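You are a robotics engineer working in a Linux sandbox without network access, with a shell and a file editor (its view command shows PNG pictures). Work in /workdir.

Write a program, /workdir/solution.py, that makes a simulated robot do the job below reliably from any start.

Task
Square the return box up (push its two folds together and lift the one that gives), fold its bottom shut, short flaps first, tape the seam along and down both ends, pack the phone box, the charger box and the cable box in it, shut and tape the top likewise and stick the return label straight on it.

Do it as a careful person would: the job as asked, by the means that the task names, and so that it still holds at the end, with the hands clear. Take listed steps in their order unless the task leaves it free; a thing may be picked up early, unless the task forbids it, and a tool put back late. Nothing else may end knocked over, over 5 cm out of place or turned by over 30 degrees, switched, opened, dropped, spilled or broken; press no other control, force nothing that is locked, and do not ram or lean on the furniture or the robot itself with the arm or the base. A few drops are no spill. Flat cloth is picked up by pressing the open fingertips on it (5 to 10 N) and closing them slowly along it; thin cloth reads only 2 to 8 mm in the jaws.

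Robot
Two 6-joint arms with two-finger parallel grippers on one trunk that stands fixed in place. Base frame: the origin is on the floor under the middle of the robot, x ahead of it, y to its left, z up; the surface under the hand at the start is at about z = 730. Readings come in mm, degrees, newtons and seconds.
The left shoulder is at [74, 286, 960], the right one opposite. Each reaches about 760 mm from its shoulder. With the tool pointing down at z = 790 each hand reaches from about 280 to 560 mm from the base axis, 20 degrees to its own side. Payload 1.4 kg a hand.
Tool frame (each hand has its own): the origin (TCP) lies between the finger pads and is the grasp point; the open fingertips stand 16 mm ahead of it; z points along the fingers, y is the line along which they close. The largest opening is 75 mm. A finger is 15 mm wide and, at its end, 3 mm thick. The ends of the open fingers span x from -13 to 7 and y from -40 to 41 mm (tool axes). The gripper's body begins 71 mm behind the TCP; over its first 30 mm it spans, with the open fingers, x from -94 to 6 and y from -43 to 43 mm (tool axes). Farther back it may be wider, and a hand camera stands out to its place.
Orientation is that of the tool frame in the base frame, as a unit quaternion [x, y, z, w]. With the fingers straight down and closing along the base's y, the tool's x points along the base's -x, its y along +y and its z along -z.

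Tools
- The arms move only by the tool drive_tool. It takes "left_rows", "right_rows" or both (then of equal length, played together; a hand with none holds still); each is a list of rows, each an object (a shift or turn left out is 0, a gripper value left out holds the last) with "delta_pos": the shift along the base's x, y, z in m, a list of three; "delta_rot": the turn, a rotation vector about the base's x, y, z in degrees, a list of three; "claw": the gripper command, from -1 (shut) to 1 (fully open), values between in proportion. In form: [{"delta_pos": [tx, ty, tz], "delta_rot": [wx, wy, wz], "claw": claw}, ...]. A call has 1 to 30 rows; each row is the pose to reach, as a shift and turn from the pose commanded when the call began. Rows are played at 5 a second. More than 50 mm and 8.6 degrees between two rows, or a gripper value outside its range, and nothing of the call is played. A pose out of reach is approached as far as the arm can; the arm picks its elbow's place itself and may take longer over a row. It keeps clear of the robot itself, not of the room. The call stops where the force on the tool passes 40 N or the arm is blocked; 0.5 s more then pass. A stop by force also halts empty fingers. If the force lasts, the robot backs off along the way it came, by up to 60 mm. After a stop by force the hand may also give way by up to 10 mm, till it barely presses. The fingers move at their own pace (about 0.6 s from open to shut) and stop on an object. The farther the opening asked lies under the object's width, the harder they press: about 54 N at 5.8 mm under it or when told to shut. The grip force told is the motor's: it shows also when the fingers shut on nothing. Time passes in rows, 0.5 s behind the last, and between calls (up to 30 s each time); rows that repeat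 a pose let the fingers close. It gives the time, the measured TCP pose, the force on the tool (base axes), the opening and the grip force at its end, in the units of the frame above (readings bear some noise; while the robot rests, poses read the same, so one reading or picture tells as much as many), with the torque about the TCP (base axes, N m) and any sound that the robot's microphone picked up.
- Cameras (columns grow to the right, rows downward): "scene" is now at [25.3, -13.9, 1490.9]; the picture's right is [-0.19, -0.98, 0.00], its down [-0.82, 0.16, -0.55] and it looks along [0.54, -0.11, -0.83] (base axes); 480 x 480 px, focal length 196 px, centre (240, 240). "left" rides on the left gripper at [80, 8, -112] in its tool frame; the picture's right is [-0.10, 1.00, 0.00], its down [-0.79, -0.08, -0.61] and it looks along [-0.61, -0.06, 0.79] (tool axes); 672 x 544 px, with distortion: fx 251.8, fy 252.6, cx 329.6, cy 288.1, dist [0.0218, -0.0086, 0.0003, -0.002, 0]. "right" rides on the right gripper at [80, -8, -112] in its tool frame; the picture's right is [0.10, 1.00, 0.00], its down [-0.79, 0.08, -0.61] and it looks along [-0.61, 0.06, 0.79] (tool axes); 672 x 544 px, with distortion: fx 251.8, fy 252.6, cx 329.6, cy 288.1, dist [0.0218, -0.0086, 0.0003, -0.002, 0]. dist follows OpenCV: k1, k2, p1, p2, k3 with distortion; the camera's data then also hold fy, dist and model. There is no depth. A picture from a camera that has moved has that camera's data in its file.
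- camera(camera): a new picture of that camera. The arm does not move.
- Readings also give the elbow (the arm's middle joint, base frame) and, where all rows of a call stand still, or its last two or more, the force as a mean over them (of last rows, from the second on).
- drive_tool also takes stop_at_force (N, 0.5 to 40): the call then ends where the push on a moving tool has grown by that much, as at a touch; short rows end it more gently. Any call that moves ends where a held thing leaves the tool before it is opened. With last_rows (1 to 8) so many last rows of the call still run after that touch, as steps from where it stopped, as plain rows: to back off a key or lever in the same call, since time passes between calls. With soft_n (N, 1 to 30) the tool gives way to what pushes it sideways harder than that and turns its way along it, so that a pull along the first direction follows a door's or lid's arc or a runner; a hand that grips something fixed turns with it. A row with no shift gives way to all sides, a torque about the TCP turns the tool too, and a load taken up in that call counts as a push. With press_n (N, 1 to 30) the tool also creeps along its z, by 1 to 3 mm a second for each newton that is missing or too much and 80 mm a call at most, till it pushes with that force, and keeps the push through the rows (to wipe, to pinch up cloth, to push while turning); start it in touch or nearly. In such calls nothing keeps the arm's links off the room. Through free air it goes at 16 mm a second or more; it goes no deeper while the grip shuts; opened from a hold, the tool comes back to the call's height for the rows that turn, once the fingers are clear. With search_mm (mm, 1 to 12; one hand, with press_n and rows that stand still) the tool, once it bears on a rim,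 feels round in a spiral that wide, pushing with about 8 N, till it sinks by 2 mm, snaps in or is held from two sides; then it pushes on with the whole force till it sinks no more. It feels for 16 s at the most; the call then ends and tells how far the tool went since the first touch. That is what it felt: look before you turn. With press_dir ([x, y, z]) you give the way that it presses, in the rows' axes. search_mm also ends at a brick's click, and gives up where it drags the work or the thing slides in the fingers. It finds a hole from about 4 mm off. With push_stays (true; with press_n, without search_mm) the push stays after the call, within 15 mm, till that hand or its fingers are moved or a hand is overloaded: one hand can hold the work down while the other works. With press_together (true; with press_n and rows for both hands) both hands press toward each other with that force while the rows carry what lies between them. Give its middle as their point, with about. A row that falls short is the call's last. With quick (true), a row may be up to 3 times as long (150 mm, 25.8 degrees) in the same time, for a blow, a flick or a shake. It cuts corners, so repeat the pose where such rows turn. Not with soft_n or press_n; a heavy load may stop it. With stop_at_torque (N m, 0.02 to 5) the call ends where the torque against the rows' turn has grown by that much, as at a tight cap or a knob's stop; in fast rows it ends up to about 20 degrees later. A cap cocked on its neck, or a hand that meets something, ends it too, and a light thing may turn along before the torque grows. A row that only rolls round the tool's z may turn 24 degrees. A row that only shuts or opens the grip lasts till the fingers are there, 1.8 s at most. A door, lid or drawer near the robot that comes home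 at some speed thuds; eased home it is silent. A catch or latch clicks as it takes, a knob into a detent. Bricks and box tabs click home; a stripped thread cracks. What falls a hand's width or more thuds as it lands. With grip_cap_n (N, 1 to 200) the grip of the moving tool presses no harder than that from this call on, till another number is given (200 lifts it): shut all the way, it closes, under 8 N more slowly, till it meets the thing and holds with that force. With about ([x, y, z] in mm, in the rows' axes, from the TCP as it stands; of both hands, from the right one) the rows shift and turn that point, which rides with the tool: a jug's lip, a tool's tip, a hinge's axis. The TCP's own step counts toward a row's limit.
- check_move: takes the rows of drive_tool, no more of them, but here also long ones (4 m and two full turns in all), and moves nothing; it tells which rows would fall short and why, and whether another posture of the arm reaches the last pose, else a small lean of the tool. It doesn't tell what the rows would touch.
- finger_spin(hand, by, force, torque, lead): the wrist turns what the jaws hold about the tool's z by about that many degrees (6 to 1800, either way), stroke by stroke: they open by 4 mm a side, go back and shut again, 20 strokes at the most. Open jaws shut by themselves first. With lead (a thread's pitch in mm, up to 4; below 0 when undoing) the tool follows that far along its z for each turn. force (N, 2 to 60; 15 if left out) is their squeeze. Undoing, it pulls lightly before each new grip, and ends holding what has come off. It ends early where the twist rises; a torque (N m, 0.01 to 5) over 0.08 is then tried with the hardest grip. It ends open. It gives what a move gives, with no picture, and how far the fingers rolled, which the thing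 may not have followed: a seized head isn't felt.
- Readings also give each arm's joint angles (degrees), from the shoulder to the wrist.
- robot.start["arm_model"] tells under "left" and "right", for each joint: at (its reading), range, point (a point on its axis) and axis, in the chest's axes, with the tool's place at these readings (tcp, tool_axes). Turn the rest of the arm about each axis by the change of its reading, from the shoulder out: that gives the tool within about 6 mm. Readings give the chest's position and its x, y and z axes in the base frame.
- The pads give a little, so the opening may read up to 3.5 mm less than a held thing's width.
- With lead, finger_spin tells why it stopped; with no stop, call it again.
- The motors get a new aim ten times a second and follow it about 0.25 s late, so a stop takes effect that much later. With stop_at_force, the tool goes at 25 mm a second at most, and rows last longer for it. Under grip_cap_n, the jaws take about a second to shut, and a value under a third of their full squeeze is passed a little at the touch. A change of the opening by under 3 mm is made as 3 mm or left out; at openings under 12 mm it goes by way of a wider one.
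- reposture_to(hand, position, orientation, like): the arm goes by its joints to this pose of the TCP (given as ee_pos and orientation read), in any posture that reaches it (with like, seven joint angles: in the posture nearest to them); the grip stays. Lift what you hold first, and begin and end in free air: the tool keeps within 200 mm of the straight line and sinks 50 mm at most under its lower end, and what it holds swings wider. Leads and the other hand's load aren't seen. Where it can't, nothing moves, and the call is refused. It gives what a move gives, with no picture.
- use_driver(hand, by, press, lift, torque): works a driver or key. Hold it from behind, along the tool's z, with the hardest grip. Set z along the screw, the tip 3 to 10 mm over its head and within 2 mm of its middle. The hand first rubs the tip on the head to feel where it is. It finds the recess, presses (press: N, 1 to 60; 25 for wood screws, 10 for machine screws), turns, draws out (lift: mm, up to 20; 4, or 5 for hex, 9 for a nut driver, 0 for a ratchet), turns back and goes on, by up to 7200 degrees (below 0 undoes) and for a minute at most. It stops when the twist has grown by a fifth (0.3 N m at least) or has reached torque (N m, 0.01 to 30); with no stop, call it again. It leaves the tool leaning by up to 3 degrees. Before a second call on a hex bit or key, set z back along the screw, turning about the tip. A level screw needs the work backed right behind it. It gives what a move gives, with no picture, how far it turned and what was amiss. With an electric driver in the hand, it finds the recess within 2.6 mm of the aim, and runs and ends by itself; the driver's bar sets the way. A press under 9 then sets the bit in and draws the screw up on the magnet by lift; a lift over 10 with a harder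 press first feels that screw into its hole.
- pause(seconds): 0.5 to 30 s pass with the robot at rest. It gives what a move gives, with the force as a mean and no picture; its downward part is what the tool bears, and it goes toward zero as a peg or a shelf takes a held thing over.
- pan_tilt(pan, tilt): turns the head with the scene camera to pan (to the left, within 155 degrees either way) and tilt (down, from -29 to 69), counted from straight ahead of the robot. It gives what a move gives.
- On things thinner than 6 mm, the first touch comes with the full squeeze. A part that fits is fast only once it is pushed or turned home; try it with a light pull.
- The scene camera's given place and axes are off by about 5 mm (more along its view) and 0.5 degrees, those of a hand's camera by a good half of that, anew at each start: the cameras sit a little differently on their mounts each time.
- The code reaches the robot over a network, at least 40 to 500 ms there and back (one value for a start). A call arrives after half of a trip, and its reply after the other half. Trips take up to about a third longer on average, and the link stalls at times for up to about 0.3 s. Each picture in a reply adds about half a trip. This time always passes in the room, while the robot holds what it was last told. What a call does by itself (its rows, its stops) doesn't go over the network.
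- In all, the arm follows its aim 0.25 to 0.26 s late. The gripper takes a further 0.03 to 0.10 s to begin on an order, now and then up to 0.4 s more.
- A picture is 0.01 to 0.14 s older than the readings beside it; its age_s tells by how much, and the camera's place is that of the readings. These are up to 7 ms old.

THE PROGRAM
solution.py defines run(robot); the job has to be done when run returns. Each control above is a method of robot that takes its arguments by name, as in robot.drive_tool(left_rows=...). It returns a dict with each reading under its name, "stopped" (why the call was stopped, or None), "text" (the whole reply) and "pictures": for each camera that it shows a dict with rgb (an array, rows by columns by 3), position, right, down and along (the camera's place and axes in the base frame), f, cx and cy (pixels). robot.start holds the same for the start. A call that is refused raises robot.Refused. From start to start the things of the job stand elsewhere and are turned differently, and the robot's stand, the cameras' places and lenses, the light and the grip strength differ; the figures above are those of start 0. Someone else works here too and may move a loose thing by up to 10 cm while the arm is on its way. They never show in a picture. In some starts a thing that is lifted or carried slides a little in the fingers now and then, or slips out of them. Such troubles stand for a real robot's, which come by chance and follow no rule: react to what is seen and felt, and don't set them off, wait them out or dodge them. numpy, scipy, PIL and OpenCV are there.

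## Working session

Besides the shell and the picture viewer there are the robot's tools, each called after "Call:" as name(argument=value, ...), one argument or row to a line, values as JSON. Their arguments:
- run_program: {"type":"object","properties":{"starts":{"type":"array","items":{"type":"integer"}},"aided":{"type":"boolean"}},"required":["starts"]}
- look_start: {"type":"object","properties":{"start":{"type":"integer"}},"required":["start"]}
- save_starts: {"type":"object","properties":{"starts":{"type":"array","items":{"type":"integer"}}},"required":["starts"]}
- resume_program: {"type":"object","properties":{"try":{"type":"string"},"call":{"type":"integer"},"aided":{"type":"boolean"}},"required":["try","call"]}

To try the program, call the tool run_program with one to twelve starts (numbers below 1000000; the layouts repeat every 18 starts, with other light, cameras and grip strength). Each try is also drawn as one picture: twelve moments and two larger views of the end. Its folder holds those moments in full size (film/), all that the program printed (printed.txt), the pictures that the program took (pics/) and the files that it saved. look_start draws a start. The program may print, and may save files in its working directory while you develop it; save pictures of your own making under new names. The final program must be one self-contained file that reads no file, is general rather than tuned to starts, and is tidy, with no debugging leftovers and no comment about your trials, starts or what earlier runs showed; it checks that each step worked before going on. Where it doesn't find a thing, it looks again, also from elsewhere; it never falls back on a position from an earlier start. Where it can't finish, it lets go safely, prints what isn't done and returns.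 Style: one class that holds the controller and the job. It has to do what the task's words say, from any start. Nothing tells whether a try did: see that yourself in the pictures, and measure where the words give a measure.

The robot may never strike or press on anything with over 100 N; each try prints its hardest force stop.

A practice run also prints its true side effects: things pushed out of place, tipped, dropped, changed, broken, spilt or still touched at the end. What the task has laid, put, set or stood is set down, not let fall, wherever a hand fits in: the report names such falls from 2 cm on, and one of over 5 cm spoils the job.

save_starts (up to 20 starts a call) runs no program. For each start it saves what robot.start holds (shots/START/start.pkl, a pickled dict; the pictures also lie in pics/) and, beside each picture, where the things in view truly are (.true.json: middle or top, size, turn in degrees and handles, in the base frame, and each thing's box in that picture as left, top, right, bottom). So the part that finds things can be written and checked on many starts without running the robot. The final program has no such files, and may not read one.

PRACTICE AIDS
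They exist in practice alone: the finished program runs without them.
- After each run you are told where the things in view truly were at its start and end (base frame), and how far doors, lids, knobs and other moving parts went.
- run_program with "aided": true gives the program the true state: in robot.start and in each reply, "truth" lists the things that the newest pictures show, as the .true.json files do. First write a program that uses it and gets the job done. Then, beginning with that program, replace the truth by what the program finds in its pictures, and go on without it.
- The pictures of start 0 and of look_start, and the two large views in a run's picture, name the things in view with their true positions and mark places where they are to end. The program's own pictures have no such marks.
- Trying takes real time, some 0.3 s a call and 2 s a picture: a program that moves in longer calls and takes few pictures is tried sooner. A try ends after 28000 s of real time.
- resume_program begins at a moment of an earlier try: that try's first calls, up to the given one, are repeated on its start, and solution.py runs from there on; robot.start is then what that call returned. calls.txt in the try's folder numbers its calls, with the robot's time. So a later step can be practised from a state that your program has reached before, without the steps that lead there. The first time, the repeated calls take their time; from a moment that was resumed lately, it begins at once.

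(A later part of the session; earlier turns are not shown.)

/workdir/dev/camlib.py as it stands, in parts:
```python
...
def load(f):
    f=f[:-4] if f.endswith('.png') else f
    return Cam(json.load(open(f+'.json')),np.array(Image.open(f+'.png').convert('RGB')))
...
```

```bash
cd /workdir/dev; cat lib.py; cat e38.py
```

```text
def flat(c):
    t = c.T["return box"]
    u = dirn(t["yaw"])
    m = np.array(t["centre"]) + 70 * u; m[2] = 730
    return m, u

def wait(c, s):
    c.now = c.robot.pause(seconds=s); c.calls += 1

def square(c, upto=125):
    m, u = flat(c)
    t = np.radians(56)
    RL = frame(-Z * np.cos(t) + u * np.sin(t), np.cross(u, Z))
    t = np.radians(48)
    RR = frame(-Z * np.cos(t) + Y * np.sin(t), -X)
    A, B, C = m - 165 * u, m + 25 * u + 4 * Z, m + 165 * u
    w = 6
    low = TIP + [0, -w / 2 * np.sign(RR[2, 1]), 0]
    up = TIP + [0, (w / 2 + 2) * np.sign(RR[2, 1]), 0]
    c.play({"left": c.line(c.aim["left"], *at(A - 20 * u + 40 * Z, RL), -1, n=4), "right": c.line(c.aim["right"], *at(C + 25 * u + 40 * Z, RR, low), w / 37.5 - 1, n=4)})
    c.both(at(A - 15 * u + 6 * Z, RL), at(C + 20 * u + 7 * Z, RR, low), step=15)
    c.both(at(A - 4 * u + 5 * Z, RL), at(C + 9 * u + 6 * Z, RR, low), step=6)
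    c.both(at(A - 4 * u + 2 * Z, RL), at(C + 9 * u + 2 * Z, RR, low), step=6); c.show("touch")
    c.loads = {"left": [(TIP, -6 * u + 3 * Z)], "right": [(TIP, 6 * u + 1 * Z)]}
    c.both(c.aim["left"], c.aim["right"], n=4)
    def push(a, F):
        p = B + 140 * (u * np.cos(np.radians(a)) + Z * np.sin(np.radians(a)))
        d = unit(p - A - 4 * Z)
        c.loads = {"left": [(TIP, -F * (d @ u) * u + 2.5 * Z)], "right": [(up, F * d)]}
        c.both(c.aim["left"], at(p, RR, up), step=10, n=3)
    for a, F in ((12, 10), (15, 14), (30, 12), (50, 7), (70, 5), (90, 4), (108, 4)):
        push(a, F)
        if a == 30:
            c.state("a%d" % a)
            if c.T["left wall"]["now"] < 10: return False
    arc = lambda a: at(B + 140 * (u * np.cos(np.radians(a)) + Z * np.sin(np.radians(a))), RR, up)
    c.loads = {"left": [], "right": [(up, 8 * Z)]}
    c.both(c.aim["left"], arc(110), n=4)
    c.go("left", c.aim["left"][0] - 100 * u + 10 * Z); c.by("left", -60 * u + 120 * Z)
    c.state("alone")
    for a, F in ((125, 6), (upto, 4), (125, 2), (105, 1), (95, 0)):
        c.loads["right"] = [(up, F * Z)]
        c.go("right", *arc(a), step=10, n=3)
        if a == upto: c.state("a%d" % a)
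    c.by("right", 60 * u + 40 * Z, step=10)
    c.state("free")
    return True

def boxpose(c, tag="", cam="scene"):
    """centre and axes (u left->right, v bottom->top, w front->back) from a new picture's truth"""
    old, c.T = c.T, {}
    c.snap(cam)
    T = c.T; c.T = {**old, **T}
    names = [n for n in LOCAL if n in T and "centre" in T[n]]
    if len(names) < 3:
        print(tag, "box not seen", names); return c.mem.get("box", (np.array([420, 0, 804.0]), np.array([-Y, X, Z]).T))
    A = np.array([LOCAL[n] for n in names], float); B = np.array([T[n]["pivot" if "flap" in n else "centre"] for n in names], float)
    while True:
        K = Rot.align_vectors(B - B.mean(0), A - A.mean(0))[0].as_matrix()
        m = B.mean(0) - K @ A.mean(0)
        e = np.linalg.norm(A @ K.T + m - B, axis=1)
        if e.max() < 14 or len(A) < 5: break
        A, B = np.delete(A, e.argmax(), 0), np.delete(B, e.argmax(), 0)
    g = lambda n: "%d" % round(T[n]["now"]) if n in T else "?"
    print(tag, "#%d" % c.calls, m.round(0), "u az %.0f el %.0f v %s" % (np.degrees(np.arctan2(K[1, 0], K[0, 0])), np.degrees(np.arcsin(K[2, 0])), K[:, 1].round(2)), "walls", g("left wall"), g("back wall"), g("right wall"),
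          "bot lrfb", *[g(s + " bottom flap") for s in ("left", "right", "front", "back")], "top", *[g(s + " top flap") for s in ("left", "right", "front", "back")])
    c.mem["box"] = m, K
    return m, K

def level(m, K):
    u = unit(K[:, 0] * [1, 1, 0])
    return np.r_[m[:2], 804.0], np.column_stack([u, np.cross(Z, u), Z])

def turnflat(c, goal, u2):
    m, u = flat(c)
    P = lambda m, u, z: [at(m + s * 110 * u + z * Z, frame(-Z - 0.2 * s * -Y + 0.15 * X, -X)) for h, s in zip(HANDS, (-1, 1))]
    a, b = P(m, u, 60)
    c.play({"left": c.arc("left", c.aim["left"], *a, -1), "right": c.arc("right", c.aim["right"], *b, -1)})
    c.both(*P(m, u, 12), step=15)
    c.loads = {h: [(TIP, 4 * Z)] for h in HANDS}
    c.both(*P(m, u, 11), n=4)
    c.both(*P(goal, u2, 11), step=8)
    c.loads = {h: [] for h in HANDS}
    c.both(*P(goal, u2, 70))
    c.state("turned")

def clampflip(c, m, u, to, u2=None, F=4, w=35, tau=24, d0=40, deg=90, lift=None, half=96):
    """squeeze the end walls at m (u from the left hand to the right) and turn by deg, near side up"""
    pt = np.array([-12.0, 0, 16])
    u2 = u if u2 is None else u2
    def hands(p, u, d, gap):
        t = np.radians(tau + max(0, gap - 25) * .5)
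        dev = np.cos(np.radians(d)) * np.cross(Z, u) - np.sin(np.radians(d)) * Z
        return [at(p + s * (half + gap) * u, frame(-s * u * np.cos(t) + dev * np.sin(t), dev), pt) for s in (-1, 1)]
    L, R = hands(m + 70 * Z, u, 80, 60)
    c.play({"left": c.arc("left", c.aim["left"], *L, w / 37.5 - 1), "right": c.arc("right", c.aim["right"], *R, w / 37.5 - 1)})
    c.both(*hands(m, u, d0, 20), step=25)
    c.both(*hands(m, u, d0, 5), step=8); c.show("near", point=pt)
    c.loads = {"left": [(pt, -F * u)], "right": [(pt, F * u)]}
    c.both(*hands(m, u, d0, 0), n=4); c.show("held", point=pt)
    boxpose(c, "held")
    top = (m + to) / 2; top[2] = lift or 730 + 148
    c.loads = {"left": [(pt, -F * u - .65 * Z)], "right": [(pt, F * u - .65 * Z)]}
    c.both(*hands(np.r_[m[:2], m[2] + 30], u, d0, 0), step=8); c.show("up", point=pt); boxpose(c, "up")
    for dz in (45, 60, 75):
        c.both(*hands(np.r_[m[:2], m[2] + dz], u, d0, 0), step=4); c.show("z%d" % dz, point=pt); boxpose(c)
    top = np.r_[m[:2], m[2] + 75]
    for k in (.08, .16, .3, .5, .7):
        c.both(*hands(top, u, d0 + deg * k, 0), step=5, turn=2, about=pt); c.show("k%.2f" % k, point=pt); boxpose(c)
    c.both(*hands(top, u2, d0 + deg * .9, 0), step=15, about=pt); c.show("turned", point=pt); boxpose(c, "turned")
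    c.both(*hands(to, u2, d0 + deg, 0), step=8, about=pt); c.show("down", point=pt)
    c.loads = {h: [] for h in HANDS}
    c.both(*hands(to, u2, d0 + deg, 2), n=4)
    c.both(*hands(to, u2, d0 + deg, 25), step=10)
    c.both(*hands(to + 30 * Z, u2, 80, 60))
    return boxpose(c, "flipped")

def tipup(c, m, K, to, yaw=0, h="right", t0=38, verbose=True, deep=116, skew=0):
    """pinch the upper near flap and tip the tube over its far edge"""
    u, v = K[:, 0], K[:, 1]
    def tool(t, v):
        t = np.radians(t)
        return frame(np.cos(t) * v - np.sin(t) * Z, np.cross(v, Z) * (1 if h == "right" else -1)) @ rot(Y, -skew)
    def hold(a):
        s = a / 90
        Ka = rot(Z, yaw * s) @ rot(-u, a) @ K
        ma = m + (np.r_[to, 0] - m) * s
        ma[2] = 730 + 116 * np.sin(np.radians(a)) + 74 * np.cos(np.radians(a))
        return ma + Ka @ [0, -104, 72], tool(np.clip(a, t0, 80), rot(Z, yaw * s) @ v)
    R = tool(t0, v)
    upw = R[:, 1] * np.sign(R[2, 1])
    edge = m + K @ [0, -116, 70]
    p = edge + 12 * R[:, 2] + 16 * upw
    c.swing(h, p - 45 * R[:, 2] + 10 * Z, R, 0.5)
    c.go(h, p, step=15); c.show("in", [h], np.zeros(3))
    if verbose: boxpose(c, "in")
    P = m + K @ [0, -104, 72] + [15, 0, 60]
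    c.play({h: [(p + (P - p) * k / 8, R, 0.5 - 1.5 * k / 8) for k in range(1, 9)] + [(P, R, -1)] * 2}, grip_cap_n=40); c.show("grip", [h], np.zeros(3))
    if verbose: boxpose(c, "held")
    c.loads[h] = [(np.array([0, 0, 50.0]), -1.3 * Z)]
    c.go(h, P + [20, 0, 55 if deep > 100 else 25], tool(t0 + 10, v), step=12)
    if verbose: boxpose(c, "hang")
    v2 = rot(Z, yaw) @ v
    foot = np.r_[to, 730] - 72 * v2
    rad, end = np.hypot(144, 104 + deep), np.degrees(np.arctan2(144, 104 + deep))
    arc = lambda a, dz=0: foot + rad * (np.sin(np.radians(a)) * v2 + np.cos(np.radians(a)) * Z) + dz * Z
    c.go(h, arc(6, 15), tool(78, v2), step=15, turn=4)
    if verbose: boxpose(c, "over")
    for a in np.linspace(6, end, 4):
        c.loads[h] = [(np.array([0, 0, 50.0]), -0.6 * Z)]
        c.go(h, arc(a), tool(80, v2), step=10)
        if verbose: boxpose(c, "a%d" % a)
    c.loads[h] = []
    c.grip(h, -0.3)
    c.go(h, c.aim[h][0] + 45 * Z - 10 * v2, tool(68, v2))
    c.go(h, c.aim[h][0] + [0, -150, 30]); c.park(h)
    return boxpose(c, "stood")

def standing(c, tag="box"):
    """middle, direction of the long walls (to the right), of the short walls (away) and the rim's height"""
    m, K = boxpose(c, tag)
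    T = c.T
    ax = lambda *ns: next(np.array(T[n]["axis"]) * [1, 1, 0] for n in ns if n in T)
    e = "bottom" if K[2, 1] < 0 else "top"
    u = unit(ax("back %s flap" % e, "front %s flap" % e)); w = unit(ax("right %s flap" % e, "left %s flap" % e))
    u, w = u * -np.sign(u[1]), w * np.sign(w[0])
    m = np.mean([T["%s %s flap" % (s, e)]["pivot"] for s in ("left", "right")], axis=0)
    if type(c.robot).__name__ == "Fake" and "expect_u" in c.mem: return c.mem["expect"], c.mem["expect_u"], np.cross(Z, c.mem["expect_u"])
    return m, u, w

def shorts(c, m, u, w, angles, rho=52, tilt=(45, 15), first=0):
    n = np.cross(w, Z)
    def hands(a, out=0):
        a = np.radians(a)
        P = []
        for s in (-1, 1):
            t = np.radians(tilt[s > 0])
            R = frame(-Z * np.cos(t) - s * n * np.sin(t), -w)
            d, nn = -s * n * np.sin(a) + Z * np.cos(a), s * n * np.cos(a) + Z * np.sin(a)
            P.append(at(m + s * 95 * u - 38 * w + rho * d + (6 + out) * nn, R))
        return P
    L, R = hands(0, 30)
    c.play({"left": c.arc("left", c.aim["left"], *L, -1), "right": c.arc("right", c.aim["right"], *R, -1)})
    a0 = first
    c.both(*hands(first, 3), step=10)
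    for a, hold in angles:
        if hold < 0:
            a0 = a
            c.both(*hands(a, 3), step=15); boxpose(c, "back to %d" % a); continue
        rows = [hands(k) for k in np.arange(a0, a + (.1 if a > a0 else -.1), 5 if a > a0 else -5)]
        c.play({h: [r[i] + (None,) for r in rows] for i, h in enumerate(HANDS)})
        if hold: wait(c, hold)
        c.show("a%d" % a, ["right"]); boxpose(c, "a%d" % a)
        a0 = a
    return hands

def flipped(t): return frame(-Z, X) @ rot(Y, t)
def default(t): return frame(-Z, -X) @ rot(Y, -t)
GRIP, ROLLER, GCOM = np.array([-48, -17, -4.]), np.array([140.5, -49.5, 0]), np.array([10, -5, 0.])

def gunpose(c):
    t = c.T["red tape gun"]
    if type(c.robot).__name__ == "Fake" and "gunexpect" in c.mem: return c.mem["gunexpect"]
    return np.array(t["centre"], float), rot(Z, t["yaw"])

def turngun(c, to, yaw, hold=default(20)):
    h = "right"
    g, G = gunpose(c)
    p, R = g + G @ GRIP, G @ hold
    c.swing(h, p + 90 * Z, R, 0.6)
    c.go(h, p, step=25)
    c.grip(h, -1, grip_cap_n=200)
    c.loads[h] = [(hold.T @ (GCOM - GRIP), -5.0 * Z)]
    c.go(h, p + 25 * Z, step=10, n=4)
    R = rot(Z, yaw) @ hold
    q = np.r_[to, p[2]]
    c.go(h, q + 25 * Z, R, turn=6)
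    c.go(h, q + 2 * Z, step=10)
    c.loads[h] = []
    c.go(h, q, n=4)
    c.grip(h, 0.6)
    c.mem["gunexpect"] = q - rot(Z, yaw) @ GRIP, rot(Z, yaw)
    c.go(h, q + 110 * Z)

def takegun(c, t=15):
    h = "right"
    g, G = gunpose(c)
    p, R = g + G @ GRIP, G @ flipped(t)
    c.swing(h, p + 100 * Z, R, 0.6)
    c.go(h, p, step=25)
    c.grip(h, -1, grip_cap_n=200)
    p1, R1 = c.pose(h)
    c.mem["gun"] = R1.T @ (g - p1), R1.T @ G
    c.loads[h] = [(gpoint(c, GCOM), -5.0 * Z)]
    c.go(h, p + 200 * Z, step=20)

def gpoint(c, a):
    return c.mem["gun"][0] + c.mem["gun"][1] @ a

def gunat(c, pos, th, d=Y):
    gz = np.cross(Z, d)
    gx = -(Z * np.cos(np.radians(th)) + d * np.sin(np.radians(th)))
    R = np.column_stack([gx, np.cross(gz, gx), gz]) @ c.mem["gun"][1].T
    return np.asarray(pos, float) - R @ gpoint(c, ROLLER), R

def gunshow(c, tag, d=Y):
    p, R = c.pose("right")
    G = R @ c.mem["gun"][1]
    print(tag, "roller", (p + R @ gpoint(c, ROLLER)).round(0), "th %.1f side %.1f" % (np.degrees(np.arctan2(-G[:, 0] @ d, -G[2, 0])), np.degrees(np.arcsin(G[2, 2]))),
          "F", (c.felt("right", gpoint(c, ROLLER))).round(1), "w", c.now["right_gripper_width"])

def guntruth(c):
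    p, R = c.pose("right")
    t = c.T["red tape gun"]
    print("  gun off", (np.array(t["centre"]) - p - R @ gpoint(c, np.zeros(3))).round(0), "handle off", (np.array(t["handles"][0]) - p - R @ gpoint(c, np.array([-93, -16, 0.]))).round(0), [k for k in c.T if "tape" in k and "gun" not in k])

def holdpose(m, u, w, s=-60, dz=2, tilt=42):
    t = np.radians(tilt)
    return at(m + s * u + (8 + dz) * Z, frame(u * np.sin(t) - Z * np.cos(t), -u), np.array([3., 0, 16]))

def pinchturn(c, m, u, w, k, upto=72, beta=25, rho=54, F=3):
    """the left hand pinches a long flap (k: -1 near, 1 far) at its left end and turns it in"""
    def hand(a, back=0):
        a, b = np.radians([a, beta])
        d = -k * w * np.sin(a) + Z * np.cos(a)
        R = frame(u * np.cos(b) - d * np.sin(b), -d)
        return m + 4 * Z + k * 72 * w - 86 * u + rho * d - back * R[:, 2], R
    h = "left"
    c.swing(h, *hand(0, 55), 0.2)
    c.go(h, *hand(0), step=20)
    c.grip(h, -1, 5, grip_cap_n=40)
    c.loads[h] = [(np.zeros(3), F * Z)]
    for a0, a1 in ((0, 30), (30, upto + 8)):
        c.play({h: [hand(a) + (None,) for a in np.linspace(a0, a1, 9)[1:]]}); c.show("a%d" % a1, [h]); boxpose(c)
    wait(c, 3)
    c.loads[h] = []
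    c.play({h: [hand(a) + (None,) for a in np.linspace(upto + 8, 42, 6)[1:]]})
    c.grip(h, -0.5, 2)
    c.go(h, *hand(42, 55))

def holdshorts(c, m, u, w, dz):
    R = frame(-Z + 0.45 * w, -w)
    return at(m + 30 * w + dz * Z, R)

def roll(c, m, u, a, z, th, F=(0, 0), **kw):
    """roller to a along the travel and z over the top, with the force F on it (along the travel, up)"""
    d = -u
    top = m + 6 * Z
    c.loads["right"] = [(gpoint(c, GCOM), -5.0 * Z), (gpoint(c, ROLLER), F[0] * d + F[1] * Z)]
    kw.setdefault("step", 10)
    return c.go("right", *gunat(c, top + a * d + z * Z, th, d), about=gpoint(c, ROLLER), **kw)

def rshow(c, m, u, tag):
    p, R = c.pose("right")
    G = R @ c.mem["gun"][1]
    r = p + R @ gpoint(c, ROLLER) - m - 6 * Z
    W = ik("right", *c.read("right")) - ik("right", *c.cmd["right"]) - c.defl("right", ik("right", p, R), p, R, [(gpoint(c, GCOM), -5.0 * Z)])
    q = ik("right", p, R)
    J = np.array([torque("right", q, p + R @ gpoint(c, ROLLER), e) for e in (-u, Z, np.cross(u, Z))]).T
    k = 1 / np.array([.5, .7, .7, .07, .07, .07])
    F = np.linalg.lstsq(J * k[:, None], np.radians(W) * STIFF * k, rcond=None)[0]
    print(tag, "a %.0f z %.0f side %.0f th %.0f" % (-r @ u, r[2], r @ np.cross(u, Z), np.degrees(np.arctan2(G[:, 0] @ u, -G[2, 0]))), "F", F.round(1), "w", c.now["right_gripper_width"])

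def peek(c, h, cam, target, claw=1):
    best = max(((margin(h, *c.look_pose(h, np.array(cam, float), target, rot(np.array(target) - cam, r) @ Z, off)) - .1 * abs(r), r, off) for r in range(-90, 91, 15) for off in (-15, -5, 5, 15, 25)))
    c.swing(h, *c.look_pose(h, np.array(cam, float), target, rot(np.array(target) - cam, best[1]) @ Z, best[2]), claw)

def holdlongs(c, m, u, w, F=18):
    c.by("left", -30 * u + 70 * Z)
    c.swing("left", *holdpose(m, u, w, s=-80, dz=85), 1)
    c.go("left", *holdpose(m, u, w, dz=60), step=20)
    c.go("left", *holdpose(m, u, w, dz=35), step=10)
    P = c.line(c.aim["left"], *holdpose(m, u, w), n=9)
    c.play({"left": [P[i][:2] + (1 - i / 8, [(TIP, 8 * (i + 1) / 9 * Z)]) for i in range(9)]})
    c.show("hold", ["left"])
    for f in (F,):
        c.play({"left": [P[-1][:2] + (None, [(TIP, f * Z)])]})
    c.show("hold", ["left"])

def longs2(c, m, u, w, beta=25, rho=54):
    def hand(a, back=0):
        a, b = np.radians([a, beta])
        d = w * np.sin(a) + Z * np.cos(a)
        R = frame(u * np.cos(b) - d * np.sin(b), -d)
        return m + 4 * Z - 72 * w - 86 * u + rho * d - back * R[:, 2], R
    def far(a, out=0):
        R = frame(-Z + 0.6 * w, -w)
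        out += 26 * np.tan(np.radians(max(0, 31 - a)))
        a = np.radians(a)
        d, n = -w * np.sin(a) + Z * np.cos(a), w * np.cos(a) + Z * np.sin(a)
        return at(m + 4 * Z + 72 * w + 15 * u + 44 * d + (3 + out) * n, R, np.array([6., 0, 16]))
    h = "left"
    c.swing(h, *hand(0, 55), 0.2)
    c.go(h, *hand(0), step=20)
    c.grip(h, -1, 5, grip_cap_n=40)
    c.loads[h] = [(np.zeros(3), 3 * Z)]
    c.play({h: [hand(a) + (None,) for a in np.linspace(0, 80, 17)[1:]]}); c.show("near", [h]); boxpose(c)
    c.loads["right"] = []
    c.go("right", *holdshorts(c, m, u, w, 100), step=25)
    p, R = far(0, 14)
    c.go("right", p + 50 * Z, R, -1)
    c.go("right", p, step=25)
    c.play({"right": [far(a) + (None, [(TIP, 5 * min(1, a / 20) * (w * np.cos(np.radians(a)) + Z * np.sin(np.radians(a))))]) for a in np.linspace(0, 85, 18)]}); c.show("far"); boxpose(c)
    wait(c, 3)
    c.loads = {"left": [], "right": []}
    c.play({h: [hand(a) + (None,) for a in np.linspace(76, 42, 6)[1:]], "right": c.line(c.aim["right"], c.aim["right"][0] + 70 * Z, n=5)})
    c.grip(h, -0.5, 2)
    c.go(h, *hand(42, 55))

LOCAL = {"return box": (0, 0, -72), "back wall": (0, 0, 72), "left wall": (-97, 0, 0), "right wall": (97, 0, 0)}
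for _e, _s in (("bottom", -1), ("top", 1)):
    LOCAL.update({"front %s flap" % _e: (0, 46 * _s, -72), "back %s flap" % _e: (0, 46 * _s, 72), "left %s flap" % _e: (-97, 42 * _s, 0), "right %s flap" % _e: (97, 42 * _s, 0)})


def shorts2(c, m, u, w, rho=57, N=4.3, end="bottom"):
    v = np.cross(Z, u)
    fake = type(c.robot).__name__ == "Fake"
    def hand(s, a, out=0, side=-47, rho=rho, N=0, shift=0, lean=0.15):
        t = np.radians(np.interp(a, (15, 70), (80, 50)))
        a = np.radians(a)
        R = frame(u * np.sin(t) - Z * np.cos(t), -v) if s < 0 else frame(-Z + (0.45 if shift else lean) * v, -v)
        d, nn = -s * u * np.sin(a) + Z * np.cos(a), s * u * np.cos(a) + Z * np.sin(a)
        return at(m + (s * 95 - shift) * u + side * v + rho * d + (5 + out) * nn, R) + (1 if shift else -1, [(TIP, N * nn)])
    def fold(h, s, spans, **k):
        for a0, a1 in spans:
            A = np.arange(a0, a1 + 1, 5)
            o = HANDS[h == "left"]
            c.play({h: [hand(s, a, N=np.interp(a, (0, 25, 40, 65, 95), (0, 5, 6, 6, N)), **k) for a in A],
                    o: [c.aim[o] + (None, [(np.zeros(3), -s * u * np.interp(a, (0, 20, 45, 75), (0, 3.4, 3, 0)))]) for a in A]})
            c.show("a%d" % a1); boxpose(c)
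    near = m - 72 * w
    m = near + 72 * v
    R = frame(-Z + 1.0 * u, -u)
    p = near - 45 * u + 58 * Z
    P = hand(1, 0, 22, lean=0.45)
    if c.T["right %s flap" % end]["now"] < 30:
        c.play({"left": c.arc("left", c.aim["left"], p - 60 * R[:, 2] + 25 * Z, R, 0.2), "right": c.arc("right", c.aim["right"], P[0] + 50 * Z + 10 * u, P[1], -1)})
        c.go("left", p, step=20)
        c.grip("left", -1, 5, grip_cap_n=200)
        if c.now["left_gripper_width"] < 0.3 and not fake: return
        c.go("right", *hand(1, 0, 18)[:2], step=20)
        fold("right", 1, ((0, 50), (55, 105)))
        c.play({"right": [hand(1, a) for a in (100, 85, 70, 55)]})
        c.go("right", *hand(1, 0, -20, lean=0.35, rho=100)[:2])
        c.grip("left", 0, 3)
        c.by("left", -60 * R[:, 2] + 25 * Z)
        if not fake: m, u, w = standing(c)
        if c.T["right %s flap" % end]["now"] < 30 and not fake: return
    c.mark("one")
    near = m - 72 * w
    v = np.cross(Z, u)
    m = near + 72 * v
    R = frame(-Z + 0.3 * u, -u)
    p = near + 45 * u + 58 * Z
    P = hand(-1, 0, 25)
    c.play({"left": c.line(c.aim["left"], P[0] + 50 * Z, P[1], -1), "right": c.line(c.aim["right"], p + 60 * Z, R, 0.2)})
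    c.both(P[:2], (p, R), step=20)
    c.grip("right", -1, 5)
    fold("left", -1, ((0, 25), (30, 50), (55, 100)), side=-50)
    c.play({"left": [hand(-1, 100, rho=r, N=N * rho / r) for r in (50, 44, 38)]})
    c.grip("right", 0, 3)
    c.by("right", 55 * Z)
    if not fake: m, u, w = standing(c)
    v = np.cross(Z, u)
    P = hand(1, 30, 10, 30, shift=38)
    c.go("right", P[0] + 45 * Z, P[1], 1)
    c.play({"right": [hand(1, a, side=30, shift=38, N=N * np.interp(a, (50, 100), (0, .8))) for a in np.arange(35, 101, 5)]})
    c.loads["left"] = []; c.loads["right"] = [(TIP, 1.6 * N * Z)]
    c.both((c.aim["left"][0] - 60 * u + 70 * Z, c.aim["left"][1]), holdshorts(c, m, u, w, -2), step=15); c.show("held", ["right"]); boxpose(c, "held")

def longs2(c, m, u, w, k, to=None, az=None, beta=18, rho=54, between=None):
    """pinch-turn one long flap, then drag the box by it"""
    def hand(a, back=0, m=m, u=u):
        w = np.cross(Z, u)
        a, b = np.radians([a, beta])
        d = -k * w * np.sin(a) + Z * np.cos(a)
        R = frame(u * np.cos(b) - d * np.sin(b), -d)
        return m + 4 * Z + k * 72 * w - 89 * u + rho * d - back * R[:, 2], R
    h = "left"
    c.loads[h] = []
    c.swing(h, *hand(0, 55), 0.2)
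    c.go(h, *hand(0), step=20)
    c.grip(h, -1, 5, grip_cap_n=200)
    c.loads[h] = [(np.zeros(3), 3 * Z)]
    c.play({h: [hand(a) + (None,) for a in np.linspace(0, 76, 17)[1:]]}); c.show("turned", [h]); boxpose(c)
    if between: between()
    else: wait(c, 3)
    c.loads[h] = []
    c.play({h: [hand(a) + (None,) for a in np.linspace(76, 42, 6)[1:]]})
    m2, u2 = (np.r_[to, m[2]], dirn(az)) if to else (m, u)
    c.go(h, *hand(42, 0, m2, u2), step=10, turn=3)
    c.grip(h, -0.4, 2)
    c.go(h, *hand(42, 55, m2, u2))
    c.mem["expect"] = m2; c.mem["expect_u"] = u2

def tape(c, m, u, w, part):
    if part == 0:
        roll(c, m, u, -135, -55, -20, step=25)
        roll(c, m, u, -113, -57, -20, step=5); rshow(c, m, u, "touch")
        roll(c, m, u, -112, -57, -20, (-4.5, 0), n=6); rshow(c, m, u, "press")
        roll(c, m, u, -112, -30, -20, (-4.5, -2)); rshow(c, m, u, "up")
        roll(c, m, u, -112, 0, -20, (-4.5, -2)); rshow(c, m, u, "up"); boxpose(c)
        roll(c, m, u, -106, 15, -20, (-2, -2), n=3)
        roll(c, m, u, -85, 16, -20, (0, 0), n=3); rshow(c, m, u, "corner")
        roll(c, m, u, -75, 13, -15, (0, 5), n=3); rshow(c, m, u, "down")
        roll(c, m, u, -40, 13, -10, (0, 6))
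        roll(c, m, u, 0, 13, -5, (0, 7)); rshow(c, m, u, "top"); boxpose(c)
    if part == 1:
        c.loads["left"] = []
        c.grip("left", None, 6)
        c.by("left", -30 * u + 30 * Z)
        taz = np.degrees(np.arctan2(u[1], u[0])) - 40
        R = frame(dirn(taz) * np.sin(np.radians(55)) - Z * np.cos(np.radians(55)), -dirn(taz)) @ rot(Z, -30)
        p = m + 6 * Z - 40 * u + 52 * w
        c.go("left", *at(p + 35 * Z - 20 * u, R), -1)
        c.go("left", *at(p + 4 * Z, R), step=10)
        for F in (5, 9):
            c.play({"left": [at(p, R) + (None, [(TIP, F * Z)])]})
        c.show("hold2", ["left"]); boxpose(c)
        roll(c, m, u, 45, 13, 15, (0, 6))
        roll(c, m, u, 85, 13, 35, (0, 5)); rshow(c, m, u, "top"); boxpose(c)
    if part == 2:
        roll(c, m, u, 100, 13, 37, (0, 2), n=3); rshow(c, m, u, "edge")
        roll(c, m, u, 112, 4, 37, (0, 0), n=3); rshow(c, m, u, "round")
        c.play({"left": [c.aim["left"] + (None, [(TIP, 11 * Z + 2 * u)])]})
        roll(c, m, u, 111, -14, 42, (3, 0), n=3); rshow(c, m, u, "round")
        roll(c, m, u, 110, -20, 46, (6.5, 0), n=3); rshow(c, m, u, "wall"); boxpose(c)
        roll(c, m, u, 110, -40, 50, (6.5, 0), step=6); rshow(c, m, u, "wall")
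        roll(c, m, u, 110, -62, 50, (6.5, 0), step=6); rshow(c, m, u, "wall"); boxpose(c)
        for th in (44, 38, 32):
            roll(c, m, u, 110, -62, th, (6.5, 0), turn=3); rshow(c, m, u, "cut")
            if "snap" in c.now.get("heard", ""): break
        roll(c, m, u, 135, -55, 32, n=4)
        roll(c, m, u, 125, 50, 15); boxpose(c)

def putgun(c, g, G):
    h = "right"
    R = G @ c.mem["gun"][1].T
    p = g - R @ c.mem["gun"][0]
    c.loads[h] = [(gpoint(c, GCOM), -5.0 * Z)]
    c.swing(h, p + 200 * Z, R)
    c.go(h, p + 25 * Z, step=25)
    c.go(h, p + 2 * Z, step=8)
    c.loads[h] = []
    c.go(h, p, n=4)
    c.grip(h, 0.6)
    c.go(h, p + 110 * Z)

def pivot(c, m, u, w, to, az, F=5.0):
    """hang the bottom-up box between two fingertips so that it swings onto its far wall"""
    def hands(p, u, gap, load=0, bear=0):
        w = np.cross(Z, u)
        t = np.radians(74)
        RL = frame(u * np.sin(t) - Z * np.cos(t), -u)
        RR = frame(unit(w - Z) - 0.7 * u, -w - Z + 0.15 * u)
        a, b = np.array([-11., 0, 16]), np.array([-3., 37.5 * np.sign(RR[:, 1] @ u), 16])
        return {"left": at(p - (99 + gap) * u, RL, a) + (-1, [(a, -load * u - bear * Z)]),
                "right": at(p + (99 + gap) * u - 1.2 * max(0, gap - 8) * unit(w - Z), RR, b) + (1, [(b, load * u - bear * Z)])}
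    def run(rows):
        c.play({h: [r[h] for r in rows] for h in HANDS})
    p0 = np.r_[(m - 55 * w)[:2], 832]
    H = hands(p0 + 60 * Z, u, 55)
    c.play({h: c.arc(h, c.aim[h], *H[h][:3]) for h in HANDS})
    run([hands(p0 + z * Z, u, g) for z, g in ((40, 45), (20, 35), (0, 25), (0, 15), (0, 8), (0, 2))])
    c.show("near")
    run([hands(p0, u, 0, F * k / 6) for k in range(1, 7)]); c.show("held"); boxpose(c, "held")
    p1, u1 = np.r_[to, 730 + 130], dirn(az)
    def stage(k, z):
        p = p0 + (p1 - p0) * k; p[2] = z
        return hands(p, unit(u + (u1 - u) * k), 0, F, 0.65)
    path = lambda k: stage(k, np.interp(k, (0, .25, .5, .75, 1), (832, 872, 899, 912, 909)))
    for k0 in (0, .25, .5, .75):
        run([path(k) for k in np.linspace(k0, k0 + .25, 5)[1:]]); c.show("k%.2f" % k0); boxpose(c)
    for z0, z1 in ((909, 880), (880, 858)):
        run([stage(1, z) for z in np.linspace(z0, z1, 5)[1:]]); boxpose(c)
    run([hands(p1, u1, 0, F * k / 4) for k in (3, 2, 1, 0)] + [hands(p1, u1, 15), hands(p1 + 30 * Z, u1, 30), hands(p1 + 70 * Z, u1, 45)])
    return boxpose(c, "lying")


def pack(c, name, m, u, w):
    h = "left"
    t = c.T[name]
    k, pitch, off, a, b, floor = {"phone box": (0, 16, 24, 0, 0, 738), "charger box": (1, 0, 16, -29, -10, 768), "cable box": (1, 0, 22, 29, -5, 768)}[name]
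    size = t["size"]
    def tool(x): return frame(-Z, x) @ rot(Y, pitch)
    def hand(p, x, z): return np.r_[(p + off * x)[:2], z + size[2] - 14 + 16 * np.cos(np.radians(pitch))], tool(x)
    p0 = np.array(t["centre"], float)
    x0 = max((s * dirn(t["yaw"]) for s in (1, -1)), key=lambda x: min(margin(h, *hand(p0, x, z)) for z in (730, 830)))
    p1 = m + a * u + b * w
    x1 = -w if k else max((u, -u), key=lambda x: min(margin(h, *hand(p1, x, z)) for z in (740, 910)))
    c.swing(h, *hand(p0, x0, 790), 1)
    c.go(h, *hand(p0, x0, 730), step=20)
    c.grip(h, -1, 6, grip_cap_n=20); c.show(name, [h])
    c.go(h, *hand(p0, x0, 800))
    c.loads[h] = [(np.array([-off, 0, 0.]), -(2 if k == 0 else .8) * Z)]
    mid = unit(x0 + x1)
    c.swing(h, *hand(np.array([330, 190, 0.]), mid, 912))
    c.swing(h, *hand(p1, x1, 912)); c.show("over", [h]); c.snap(h)
    c.go(h, *hand(p1, x1, floor + 40), step=20); c.snap(h)
    c.go(h, *hand(p1, x1, floor + 3), step=10); c.show("in", [h])
    c.loads[h] = []
    c.grip(h, (size[1] + 8) / 37.5 - 1, 3)
    c.go(h, *hand(p1, x1, 905), step=25)
    c.snap(h)
    mm, K = boxpose(c, "packed")
    q = np.array(c.T[name]["centre"]) - np.r_[mm[:2], 738]
    print(name, "at", (np.array([u, w, Z]) @ q).round(0), c.T[name]["yaw"], c.T[name].get("tilt"))
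START, RESUME = 7, ("074_start7", "lying")

def go(c, robot):
    m, K = level(*boxpose(c))
    c.go("left", c.aim["left"][0] + [0, 60, 80]); c.park("left")
    c.by("right", 60 * Z)
    az = np.degrees(np.arctan2(K[1, 0], K[0, 0]))
    tipup(c, m, K, (380, 20), -125 - az, deep=50, skew=22)
    c.mark("upright")
    m, u, w = standing(c) if type(robot).__name__ != "Fake" else (np.array([380, 20, 820.]), dirn(-125), dirn(-35))
    for name in ("charger box", "cable box"):
        pass
    c.T["phone box"] = dict(c.T["phone box"])
```

```bash
cd /workdir/dev; cat geo.py dry.py mk lv.py lay.py e7.py; ls ../runs | tail -5; ls ../shots/7 ../shots/7/pics
```

```text
from base import *
def _lerp(P, n=4):
    P = np.array(P, float); return np.vstack([np.linspace(a, b, n, endpoint=False) for a, b in zip(P, P[1:])] + [P[-1:]])
PROF = _lerp([(16, -13, 3), (-11, -23, 10), (-30, -42, 19), (-48, -68, 30), (-56, -90, 32), (-71, -94, 32)], 3)   # z, xmin, thickness
def fingers(w):
    out = []
    for z, x0, th in PROF:
        for x in np.linspace(x0, 6, 4):
            for s in (1, -1):
                out += [(x, s * w / 2, z, 0), (x, s * (w / 2 + th), z, 0)]
    return np.array(out, float)
BODY = np.array([(x, y, z, 0) for x in np.linspace(-94, 6, 5) for y in (-43, 0, 43) for z in (-71, -87)] +
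                [(-44, 0, z, 30) for z in (-100, -120, -140, -166, -185)] + [(x, 0, -122, 5) for x in (0, 20, 40, 60)] + [(85, 0, -118, 20)], float)
def hand_points(p, R, w, h=None, part="all"):
    L = BODY if part == "body" else np.vstack([fingers(w), BODY])
    P = np.c_[p + L[:, :3] @ R.T, L[:, 3]]
    if h:
        q = ik(h, p, R)
        if q is not None:
            sh, el, w5, W, _, _ = fk_points(h, q)
            P = np.vstack([P, np.c_[np.linspace(W, w5, 3), [36] * 3], np.c_[np.linspace(w5, el, 8), [62] * 8], np.c_[np.linspace(el, sh, 6)[:-1], [42] * 5]])
    return P
def sd_box(P, c, K, half):
    d = np.abs((P[:, :3] - c) @ K) - half
    return (np.linalg.norm(np.maximum(d, 0), axis=1) + np.minimum(d.max(1), 0) - P[:, 3]).min()
def slab(P):
    P = np.c_[P[:, :3], np.minimum(P[:, 3], 40)]
    return sd_box(P, np.array([0, 0, 905.0]), np.eye(3), np.array([200, 450, 15.0]))
def table(P):
    return (P[:, 2] - P[:, 3]).min() - 730
def apart(P, Q):
    return (np.linalg.norm(P[:, None, :3] - Q[None, :, :3], axis=2) - P[:, None, 3] - Q[None, :, 3]).min()
# kinematic stand-in: readings equal commands
import sys, pickle, runpy, os, io, contextlib
from geo import *
import traceback
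WARN=[]
class Fake:
    class Refused(Exception): pass
    def __init__(s,start):
        s.start=pickle.load(open(f'/workdir/shots/{start}/start.pkl','rb')); s.now=dict(s.start); s.now['truth']=[]; s.n=0; import json; s.start['truth']=json.load(open(f'/workdir/shots/{start}/pics/000_scene.true.json'))['things']
    def drive_tool(s,**k):
        s.now=dict(s.now); s.n+=1
        s.audit(k)
        for h in HANDS:
            rows=k.get(h+'_rows')
            if rows:
                assert len(rows)<=30
                last=(np.zeros(3),np.eye(3))
                for r in rows:
                    cur=(np.array(r['delta_pos'])*1000,Rot.from_rotvec(np.radians(r['delta_rot'])).as_matrix())
                    assert np.linalg.norm(cur[0]-last[0])<50 and np.linalg.norm(rotvec(cur[1]@last[1].T))<8.6,(h,cur,last)
                    last=cur
                s.now[h+'_ee_pos']=np.array(s.now[h+'_ee_pos'])+cur[0]
                s.now[h+'_orientation']=Rot.from_matrix(cur[1]@Rot.from_quat(s.now[h+'_orientation']).as_matrix()).as_quat()
        return s.now
    W={'left':75,'right':75}
    def audit(s,k):
        n=max(len(k.get(h+'_rows') or []) for h in HANDS); worst=dict(ml=99,mr=99,slab=99,table=99,apart=99)
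        for i in range(n):
            P={}
            for h in HANDS:
                p=np.array(s.now[h+'_ee_pos'],float); R=Rot.from_quat(s.now[h+'_orientation']).as_matrix()
                rows=k.get(h+'_rows')
                if rows:
                    r=rows[i]; p=p+np.array(r['delta_pos'])*1000; R=Rot.from_rotvec(np.radians(r['delta_rot'])).as_matrix()@R
                    if 'claw' in r: s.W[h]=37.5*(1+r['claw'])
                    worst['m'+h[0]]=min(worst['m'+h[0]],margin(h,p,R))
                P[h]=hand_points(p,R,s.W[h],h)
                if rows:
                    worst['slab']=min(worst['slab'],slab(P[h])); worst['table']=min(worst['table'],table(P[h][16:]))
            worst['apart']=min(worst['apart'],apart(P['left'],P['right']))
        bad={a:int(b) for a,b in worst.items() if b<dict(ml=10,mr=10,slab=15,table=3,apart=15)[a]}
        if bad:
            st=[f for f in traceback.extract_stack() if 'solution' in f.filename and f.name not in('run','play','both','swing','by','grip')]
            WARN.append('%d %s %s'%(s.n,' '.join('%s:%d'%(f.name,f.lineno) for f in st[:3]),bad))
    def camera(s,camera): return dict(pictures=s.start['pictures'],truth=[dict(name='return box',centre=[400,0,732],yaw=-90),dict(name='return box left wall',now=90),dict(name='return box back wall',now=90,centre=[400,0,872])] if  os.environ.get('FLAT') else getattr(s,'T',[]))
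    def fake(s,c):
        s.now=dict(c.now); s.T=list(c.T.values())
        for h in HANDS: s.now[h+'_ee_pos']=c.cmd[h][0]; s.now[h+'_orientation']=Rot.from_matrix(c.cmd[h][1]).as_quat()
    def check_move(s,**k): return dict(text='every row is in reach')
    def pause(s,seconds): return s.now
    def pan_tilt(s,**k): return s.now
os.chdir('/workdir/tmp'); f=Fake(int(sys.argv[1]))
with contextlib.redirect_stdout(io.StringIO()) as o:
    try: runpy.run_path('/workdir/solution.py')['run'](f); err=None
    except Exception as e:
        import traceback; err=traceback.format_exc()
print('\n'.join(WARN[:30]))
print('calls',f.n,'OK' if not err else err[-700:])
#!/bin/bash
cd /workdir/dev; cat base.py ctl2.py lib.py "$@" > ../solution.py; python3 dry.py 7
#!/usr/bin/env python3
# lv.py [run] spec...   spec: cam:index[,index..][:crop l,t,r,b][:scale]
import sys,glob
from PIL import Image, ImageDraw
a=sys.argv[1:]
d=sorted(glob.glob('/workdir/runs/*'))[-1]
if ':' not in a[0]: d=glob.glob('/workdir/runs/'+a.pop(0)+'*')[0]
ims=[]
for s in a:
    s=s.split(':'); F=[f for f in sorted(glob.glob(d+'/pics/*_'+s[0]+'.png'))]
    idx=range(len(F)) if s[1]=='all' else [int(i) for i in s[1].split(',')]
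    for i in idx:
        im=Image.open(F[i]).convert('RGB')
        if s[0]!='scene': im=im.rotate(180)
        if len(s)>2 and s[2]: im=im.crop(tuple(map(int,s[2].split(','))))
        elif s[0]=='scene': im=im.crop((170,120,410,330))
        k=float(s[3]) if len(s)>3 else (2 if s[0]=='scene' else .75)
        im=im.resize((int(im.width*k),int(im.height*k)),Image.LANCZOS)
        ImageDraw.Draw(im).text((3,3),F[i].split('/')[-1],fill=(255,255,0)); ims.append(im)
x=y=h=W=0;P=[]
for im in ims:
    if x+im.width>1530: x=0;y+=h;h=0
    P.append((x,y)); x+=im.width; h=max(h,im.height); W=max(W,x)
o=Image.new('RGB',(W,y+h))
for im,p in zip(ims,P): o.paste(im,p)
o.save('/workdir/tmp/a.png'); print(d,o.size)
import json,glob,pickle,numpy as np,cv2
from PIL import Image
def things(s):
    T={}
    for f in sorted(glob.glob(f'/workdir/shots/{s}/pics/*.true.json')):
        for t in json.load(open(f))['things']: T[t['name']]=t
    return T
def rect(c,sz,yaw):
    a=np.radians(yaw);u=np.array([np.cos(a),np.sin(a)]);v=np.array([-u[1],u[0]])
    return np.array([np.array(c[:2])+i*u*sz[0]/2+j*v*sz[1]/2 for i,j in((1,1),(1,-1),(-1,-1),(-1,1))])
FLAT={'front bottom flap':(-70,-81),'front top flap':(-70,81),'left bottom flap':(-95,-77),'left top flap':(-95,77),'left wall':(-95,0),'back wall':(70,0),'back bottom flap':(70,-81),'back top flap':(70,81),'right wall':(95,0),'right bottom flap':(95,-77),'right top flap':(95,77)}
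def carton(T):
    n=[k for k in FLAT if 'return box '+k in T]
    A=np.array([complex(*FLAT[k]) for k in n]);B=np.array([complex(*T['return box '+k]['centre'][:2]) for k in n])
    r=((B-B.mean())*np.conj(A-A.mean())).sum();r/=abs(r);c=B.mean()-r*A.mean()
    return np.array([c.real,c.imag]),np.degrees(np.angle(r))
if __name__=='__main__':
    ims=[]
    for s in range(18):
        T=things(s); im=np.full((200,280,3),255,np.uint8); f=lambda P:np.c_[(450-P[:,1])/4.3,(950-P[:,0])/4.3].astype(np.int32)
        for v in range(200,900,100): cv2.line(im,(0,int((950-v)/4.3)),(280,int((950-v)/4.3)),(225,225,225))
        for v in range(-700,500,100): cv2.line(im,(int((450-v)/4.3),0),(int((450-v)/4.3),200),(225,225,225) if v else (150,150,150))
        for n,col in(('phone box',(90,90,90)),('charger box',(0,0,255)),('cable box',(255,140,0)),('label feeder',(0,0,0)),('return label',(255,0,255)),('red tape gun',(255,0,0)),('box leaflet',(0,160,0))):
            if n in T: cv2.polylines(im,[f(rect(T[n]['centre'],T[n]['size'],T[n]['yaw']))],True,col)
        c,yaw=carton(T);t=dict(yaw=round(yaw))
        cv2.polylines(im,[f(rect(c,[330,232],t['yaw']))],True,(140,80,20),2); cv2.putText(im,str(s),(3,14),0,.5,(0,0,0))
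        im[-1]=0;im[:,-1]=0;ims.append(im)
        print(s,c.round(),t['yaw'],*[(n[:7],T[n]['centre'][:2],T[n]['yaw']) for n in('return label','red tape gun') if n in T])
    Image.fromarray(np.vstack([np.hstack(ims[i:i+6]) for i in(0,6,12)])).save('/workdir/tmp/a.png')

START, RESUME = 7, None

def carry(c, h, name, to, yaw):
    t = c.T[name]
    p = np.array(t["centre"]); p[2] = 752
    tilt = 0 if name == "charger box" else 22
    R = max((frame(-Z, s * dirn(t["yaw"])) @ rot(Y, k * tilt) for s in (1, -1) for k in (1, -1)), key=lambda R: margin(h, p + 60 * Z, R))
    c.swing(h, p + 60 * Z, R, 1)
    c.go(h, p, step=25)
    c.grip(h, -1, 6, grip_cap_n=15); c.show(name, [h])
    c.go(h, p + 50 * Z)
    q = np.array([*to, 753])
    R2 = max((rot(Z, yaw - t["yaw"] + k) @ R for k in (0, 90, 180, 270)), key=lambda R: margin(h, q + 50 * Z, R))
    c.swing(h, q + 50 * Z, R2)
    c.go(h, q, step=15)
    c.grip(h, 1)
    c.go(h, q + 100 * Z)

def go(c, robot):
    c.park("right")
    carry(c, "left", "charger box", (300, 300), 0)
    carry(c, "left", "cable box", (500, 300), 0)
    c.state("cleared")
    m, u = flat(c)
    R = radial("right", m, 170)
    c.swing("right", *at(m + 60 * Z, R), -1)
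    c.go("right", *at(m + 12 * Z, R), step=15)
    c.loads["right"] = [(TIP, 4 * Z)]
    c.grip("right", None); c.show("press", ["right"])
    goal = np.array([400, -70, 730.0])
    c.go("right", *at(goal + 12 * Z, R), step=15); c.show("dragged", ["right"])
    c.loads["right"] = []
    c.by("right", 80 * Z)
    c.state("dragged")
    m, u = flat(c)
    P = lambda m, u, z: [at(m + s * 110 * u + z * Z, radial(h, m + s * 110 * u, 170)) for h, s in zip(HANDS, (-1, 1))]
    a, b = P(m, u, 60)
    c.play({"left": c.arc("left", c.aim["left"], *a, -1), "right": c.arc("right", c.aim["right"], *b, -1)})
    c.both(*P(m, u, 12), step=15)
    c.loads = {h: [(TIP, 4 * Z)] for h in HANDS}
    c.both(*P(m, u, 11), n=4); c.show("press")
    c.both(*P(goal, -Y, 11), step=8); c.show("turned")
    c.loads = {h: [] for h in HANDS}
    c.both(*P(goal, -Y, 70))
    c.state("turned")
    c.mark("flat")
    square(c)


def square(c):
    zl, zr = 2, 9
    m, u = flat(c)
    t = np.radians(58)
    RL = frame(-Z * np.cos(t) + u * np.sin(t), -X)
    t = np.radians(48)
    RR = frame(-Z * np.cos(t) - u * np.sin(t), -X)
    A, B, C = m - 165 * u, m + 25 * u + 4 * Z, m + 165 * u
    c.both(at(A - 20 * u + 60 * Z, RL), at(C + 20 * u + 60 * Z, RR), -1)
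    c.both(at(A - 20 * u + zl * Z, RL), at(C + 20 * u + zr * Z, RR), step=15)
    c.both(at(A - 2 * u + zl * Z, RL), at(C + 2 * u + zr * Z, RR), step=5); c.show("touch")
    def push(a, F):
        p = B + 140 * (u * np.cos(np.radians(a)) + Z * np.sin(np.radians(a)))
        d = unit(p - A - 4 * Z)
        c.loads = {"left": [(TIP, -F * (d @ u) * u)], "right": [(TIP, F * d)]}
        c.both(c.aim["left"], at(p, RR), step=10, n=3); c.show("a%d" % a, ["right"])
    push(2, 5)
    for a, F in ((12, 10), (15, 16), (30, 12), (50, 7), (70, 5), (90, 4), (110, 4)):
        push(a, F)
        c.state("a%d" % a)
    if c.T["left wall"]["now"] < 30: return
    c.mark("square")
    push(125, 4); c.state("a125"); c.show("", ["left"])
    c.snap("right"); c.snap("left")
    push(110, 2); c.state("a110")
    push(95, 0.5); c.state("a95")
    c.loads = {h: [] for h in HANDS}
    c.both((c.aim["left"][0] - 30 * u + 30 * Z, RL), (c.aim["right"][0] + 50 * u + 40 * Z, RR), step=10)
    c.state("free")
    wait(c, 10)
    c.state("later")
    c.mark("free")
071_start7
072_start7
073_start7
074_start7
075_start7
../shots/7:
pics
start.pkl

../shots/7/pics:
000_left.json
000_left.png
000_left.true.json
000_right.json
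000_right.png
000_right.true.json
000_scene.json
000_scene.png
000_scene.true.json
```

```bash
cd /workdir/dev; ./lv.py 075_start7 scene:-1:0,0,480,480:2; python3 -c "
import json
for t in json.load(open('../shots/7/pics/000_scene.true.json')) if isinstance(json.load(open('../shots/7/pics/000_scene.true.json')),list) else json.load(open('../shots/7/pics/000_scene.true.json'))['things']: print({k:v for k,v in t.items() if k!='box'})
" 2>&1 | cut -c1-260
```

```text
/workdir/runs/075_start7 (960, 960)
{'name': 'return box', 'centre': [505.0, -211.0, 732.0], 'size': [190.0, 91.0, 4.0], 'yaw': -106.0, 'tilt': 0, 'foot_top_z': [730.0, 734.0]}
{'name': 'phone box', 'centre': [645.0, 193.0, 745.0], 'size': [138.0, 58.0, 30.0], 'yaw': 156.0, 'tilt': 0, 'foot_top_z': [730.0, 760.0]}
{'name': 'return box inside', 'top': [467.0, -199.0, 803.0], 'size': [178.0, 128.0], 'yaw': -106.0}
{'name': 'charger box', 'centre': [359.0, 53.0, 747.0], 'size': [70.0, 50.0, 34.0], 'yaw': -37.0, 'tilt': 0, 'foot_top_z': [730.0, 764.0]}
{'name': 'cable box', 'centre': [525.0, 16.0, 743.0], 'size': [85.0, 46.0, 26.0], 'yaw': -146.0, 'tilt': 0, 'foot_top_z': [730.0, 756.0]}
{'name': 'return label', 'centre': [647.0, 22.0, 805.0], 'size': [76.0, 114.0, 0.0], 'yaw': -92.0, 'tilt': 0, 'foot_top_z': [804.0, 806.0]}
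{'name': 'return box front bottom flap', 'centre': [427.0, -188.0, 732.0], 'handles': [[410.0, -150.0, 732.0]], 'moves': 'turns', 'axis': [0.28, 0.96, 0.0], 'pivot': [462.0, -198.0, 732.0], 'now': 0.0, 'shut_open': [90.0, 0.0]}
{'name': 'return box left bottom flap', 'centre': [438.0, -165.0, 738.0], 'handles': [[406.0, -178.0, 739.0]], 'moves': 'turns', 'axis': [-0.28, -0.96, 0.03], 'pivot': [472.0, -175.0, 738.0], 'now': 0.0, 'shut_open': [90.0, 0.0]}
{'name': 'return box back bottom flap', 'centre': [388.0, -322.0, 741.0], 'handles': [[353.0, -343.0, 741.0]], 'moves': 'turns', 'axis': [-0.28, -0.96, 0.0], 'pivot': [422.0, -332.0, 741.0], 'now': 0.0, 'shut_open': [90.0, 0.0]}
{'name': 'return box left wall', 'centre': [512.0, -187.0, 738.0], 'moves': 'turns', 'axis': [-0.96, 0.28, 0.0], 'pivot': [493.0, -254.0, 739.0], 'now': 2.0, 'shut_open': [90.0, 0.0]}
{'name': 'return box back wall', 'centre': [466.0, -345.0, 741.0], 'moves': 'turns', 'axis': [-0.96, 0.28, 0.0], 'pivot': [439.0, -436.0, 739.0], 'now': 178.0, 'shut_open': [90.0, 0.0]}
{'name': 'return box left top flap', 'centre': [587.0, -209.0, 738.0], 'handles': [[613.0, -216.0, 738.0]], 'moves': 'turns', 'axis': [0.28, 0.96, -0.03], 'pivot': [552.0, -198.0, 738.0], 'now': 0.0, 'shut_open': [90.0, 0.0]}
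{'name': 'return box front top flap', 'centre': [583.0, -234.0, 732.0], 'handles': [[609.0, -242.0, 732.0]], 'moves': 'turns', 'axis': [-0.28, -0.96, 0.0], 'pivot': [549.0, -224.0, 732.0], 'now': 0.0, 'shut_open': [90.0, 0.0]}
{'name': 'return box back top flap', 'centre': [544.0, -368.0, 741.0], 'handles': [[570.0, -376.0, 741.0]], 'moves': 'turns', 'axis': [0.28, 0.96, 0.0], 'pivot': [509.0, -358.0, 741.0], 'now': 0.0, 'shut_open': [90.0, 0.0]}
{'name': 'label feeder', 'centre': [673.0, 21.0, 767.0], 'size': [120.0, 118.0, 75.0], 'yaw': -92.0, 'tilt': 0, 'foot_top_z': [730.0, 805.0]}
```

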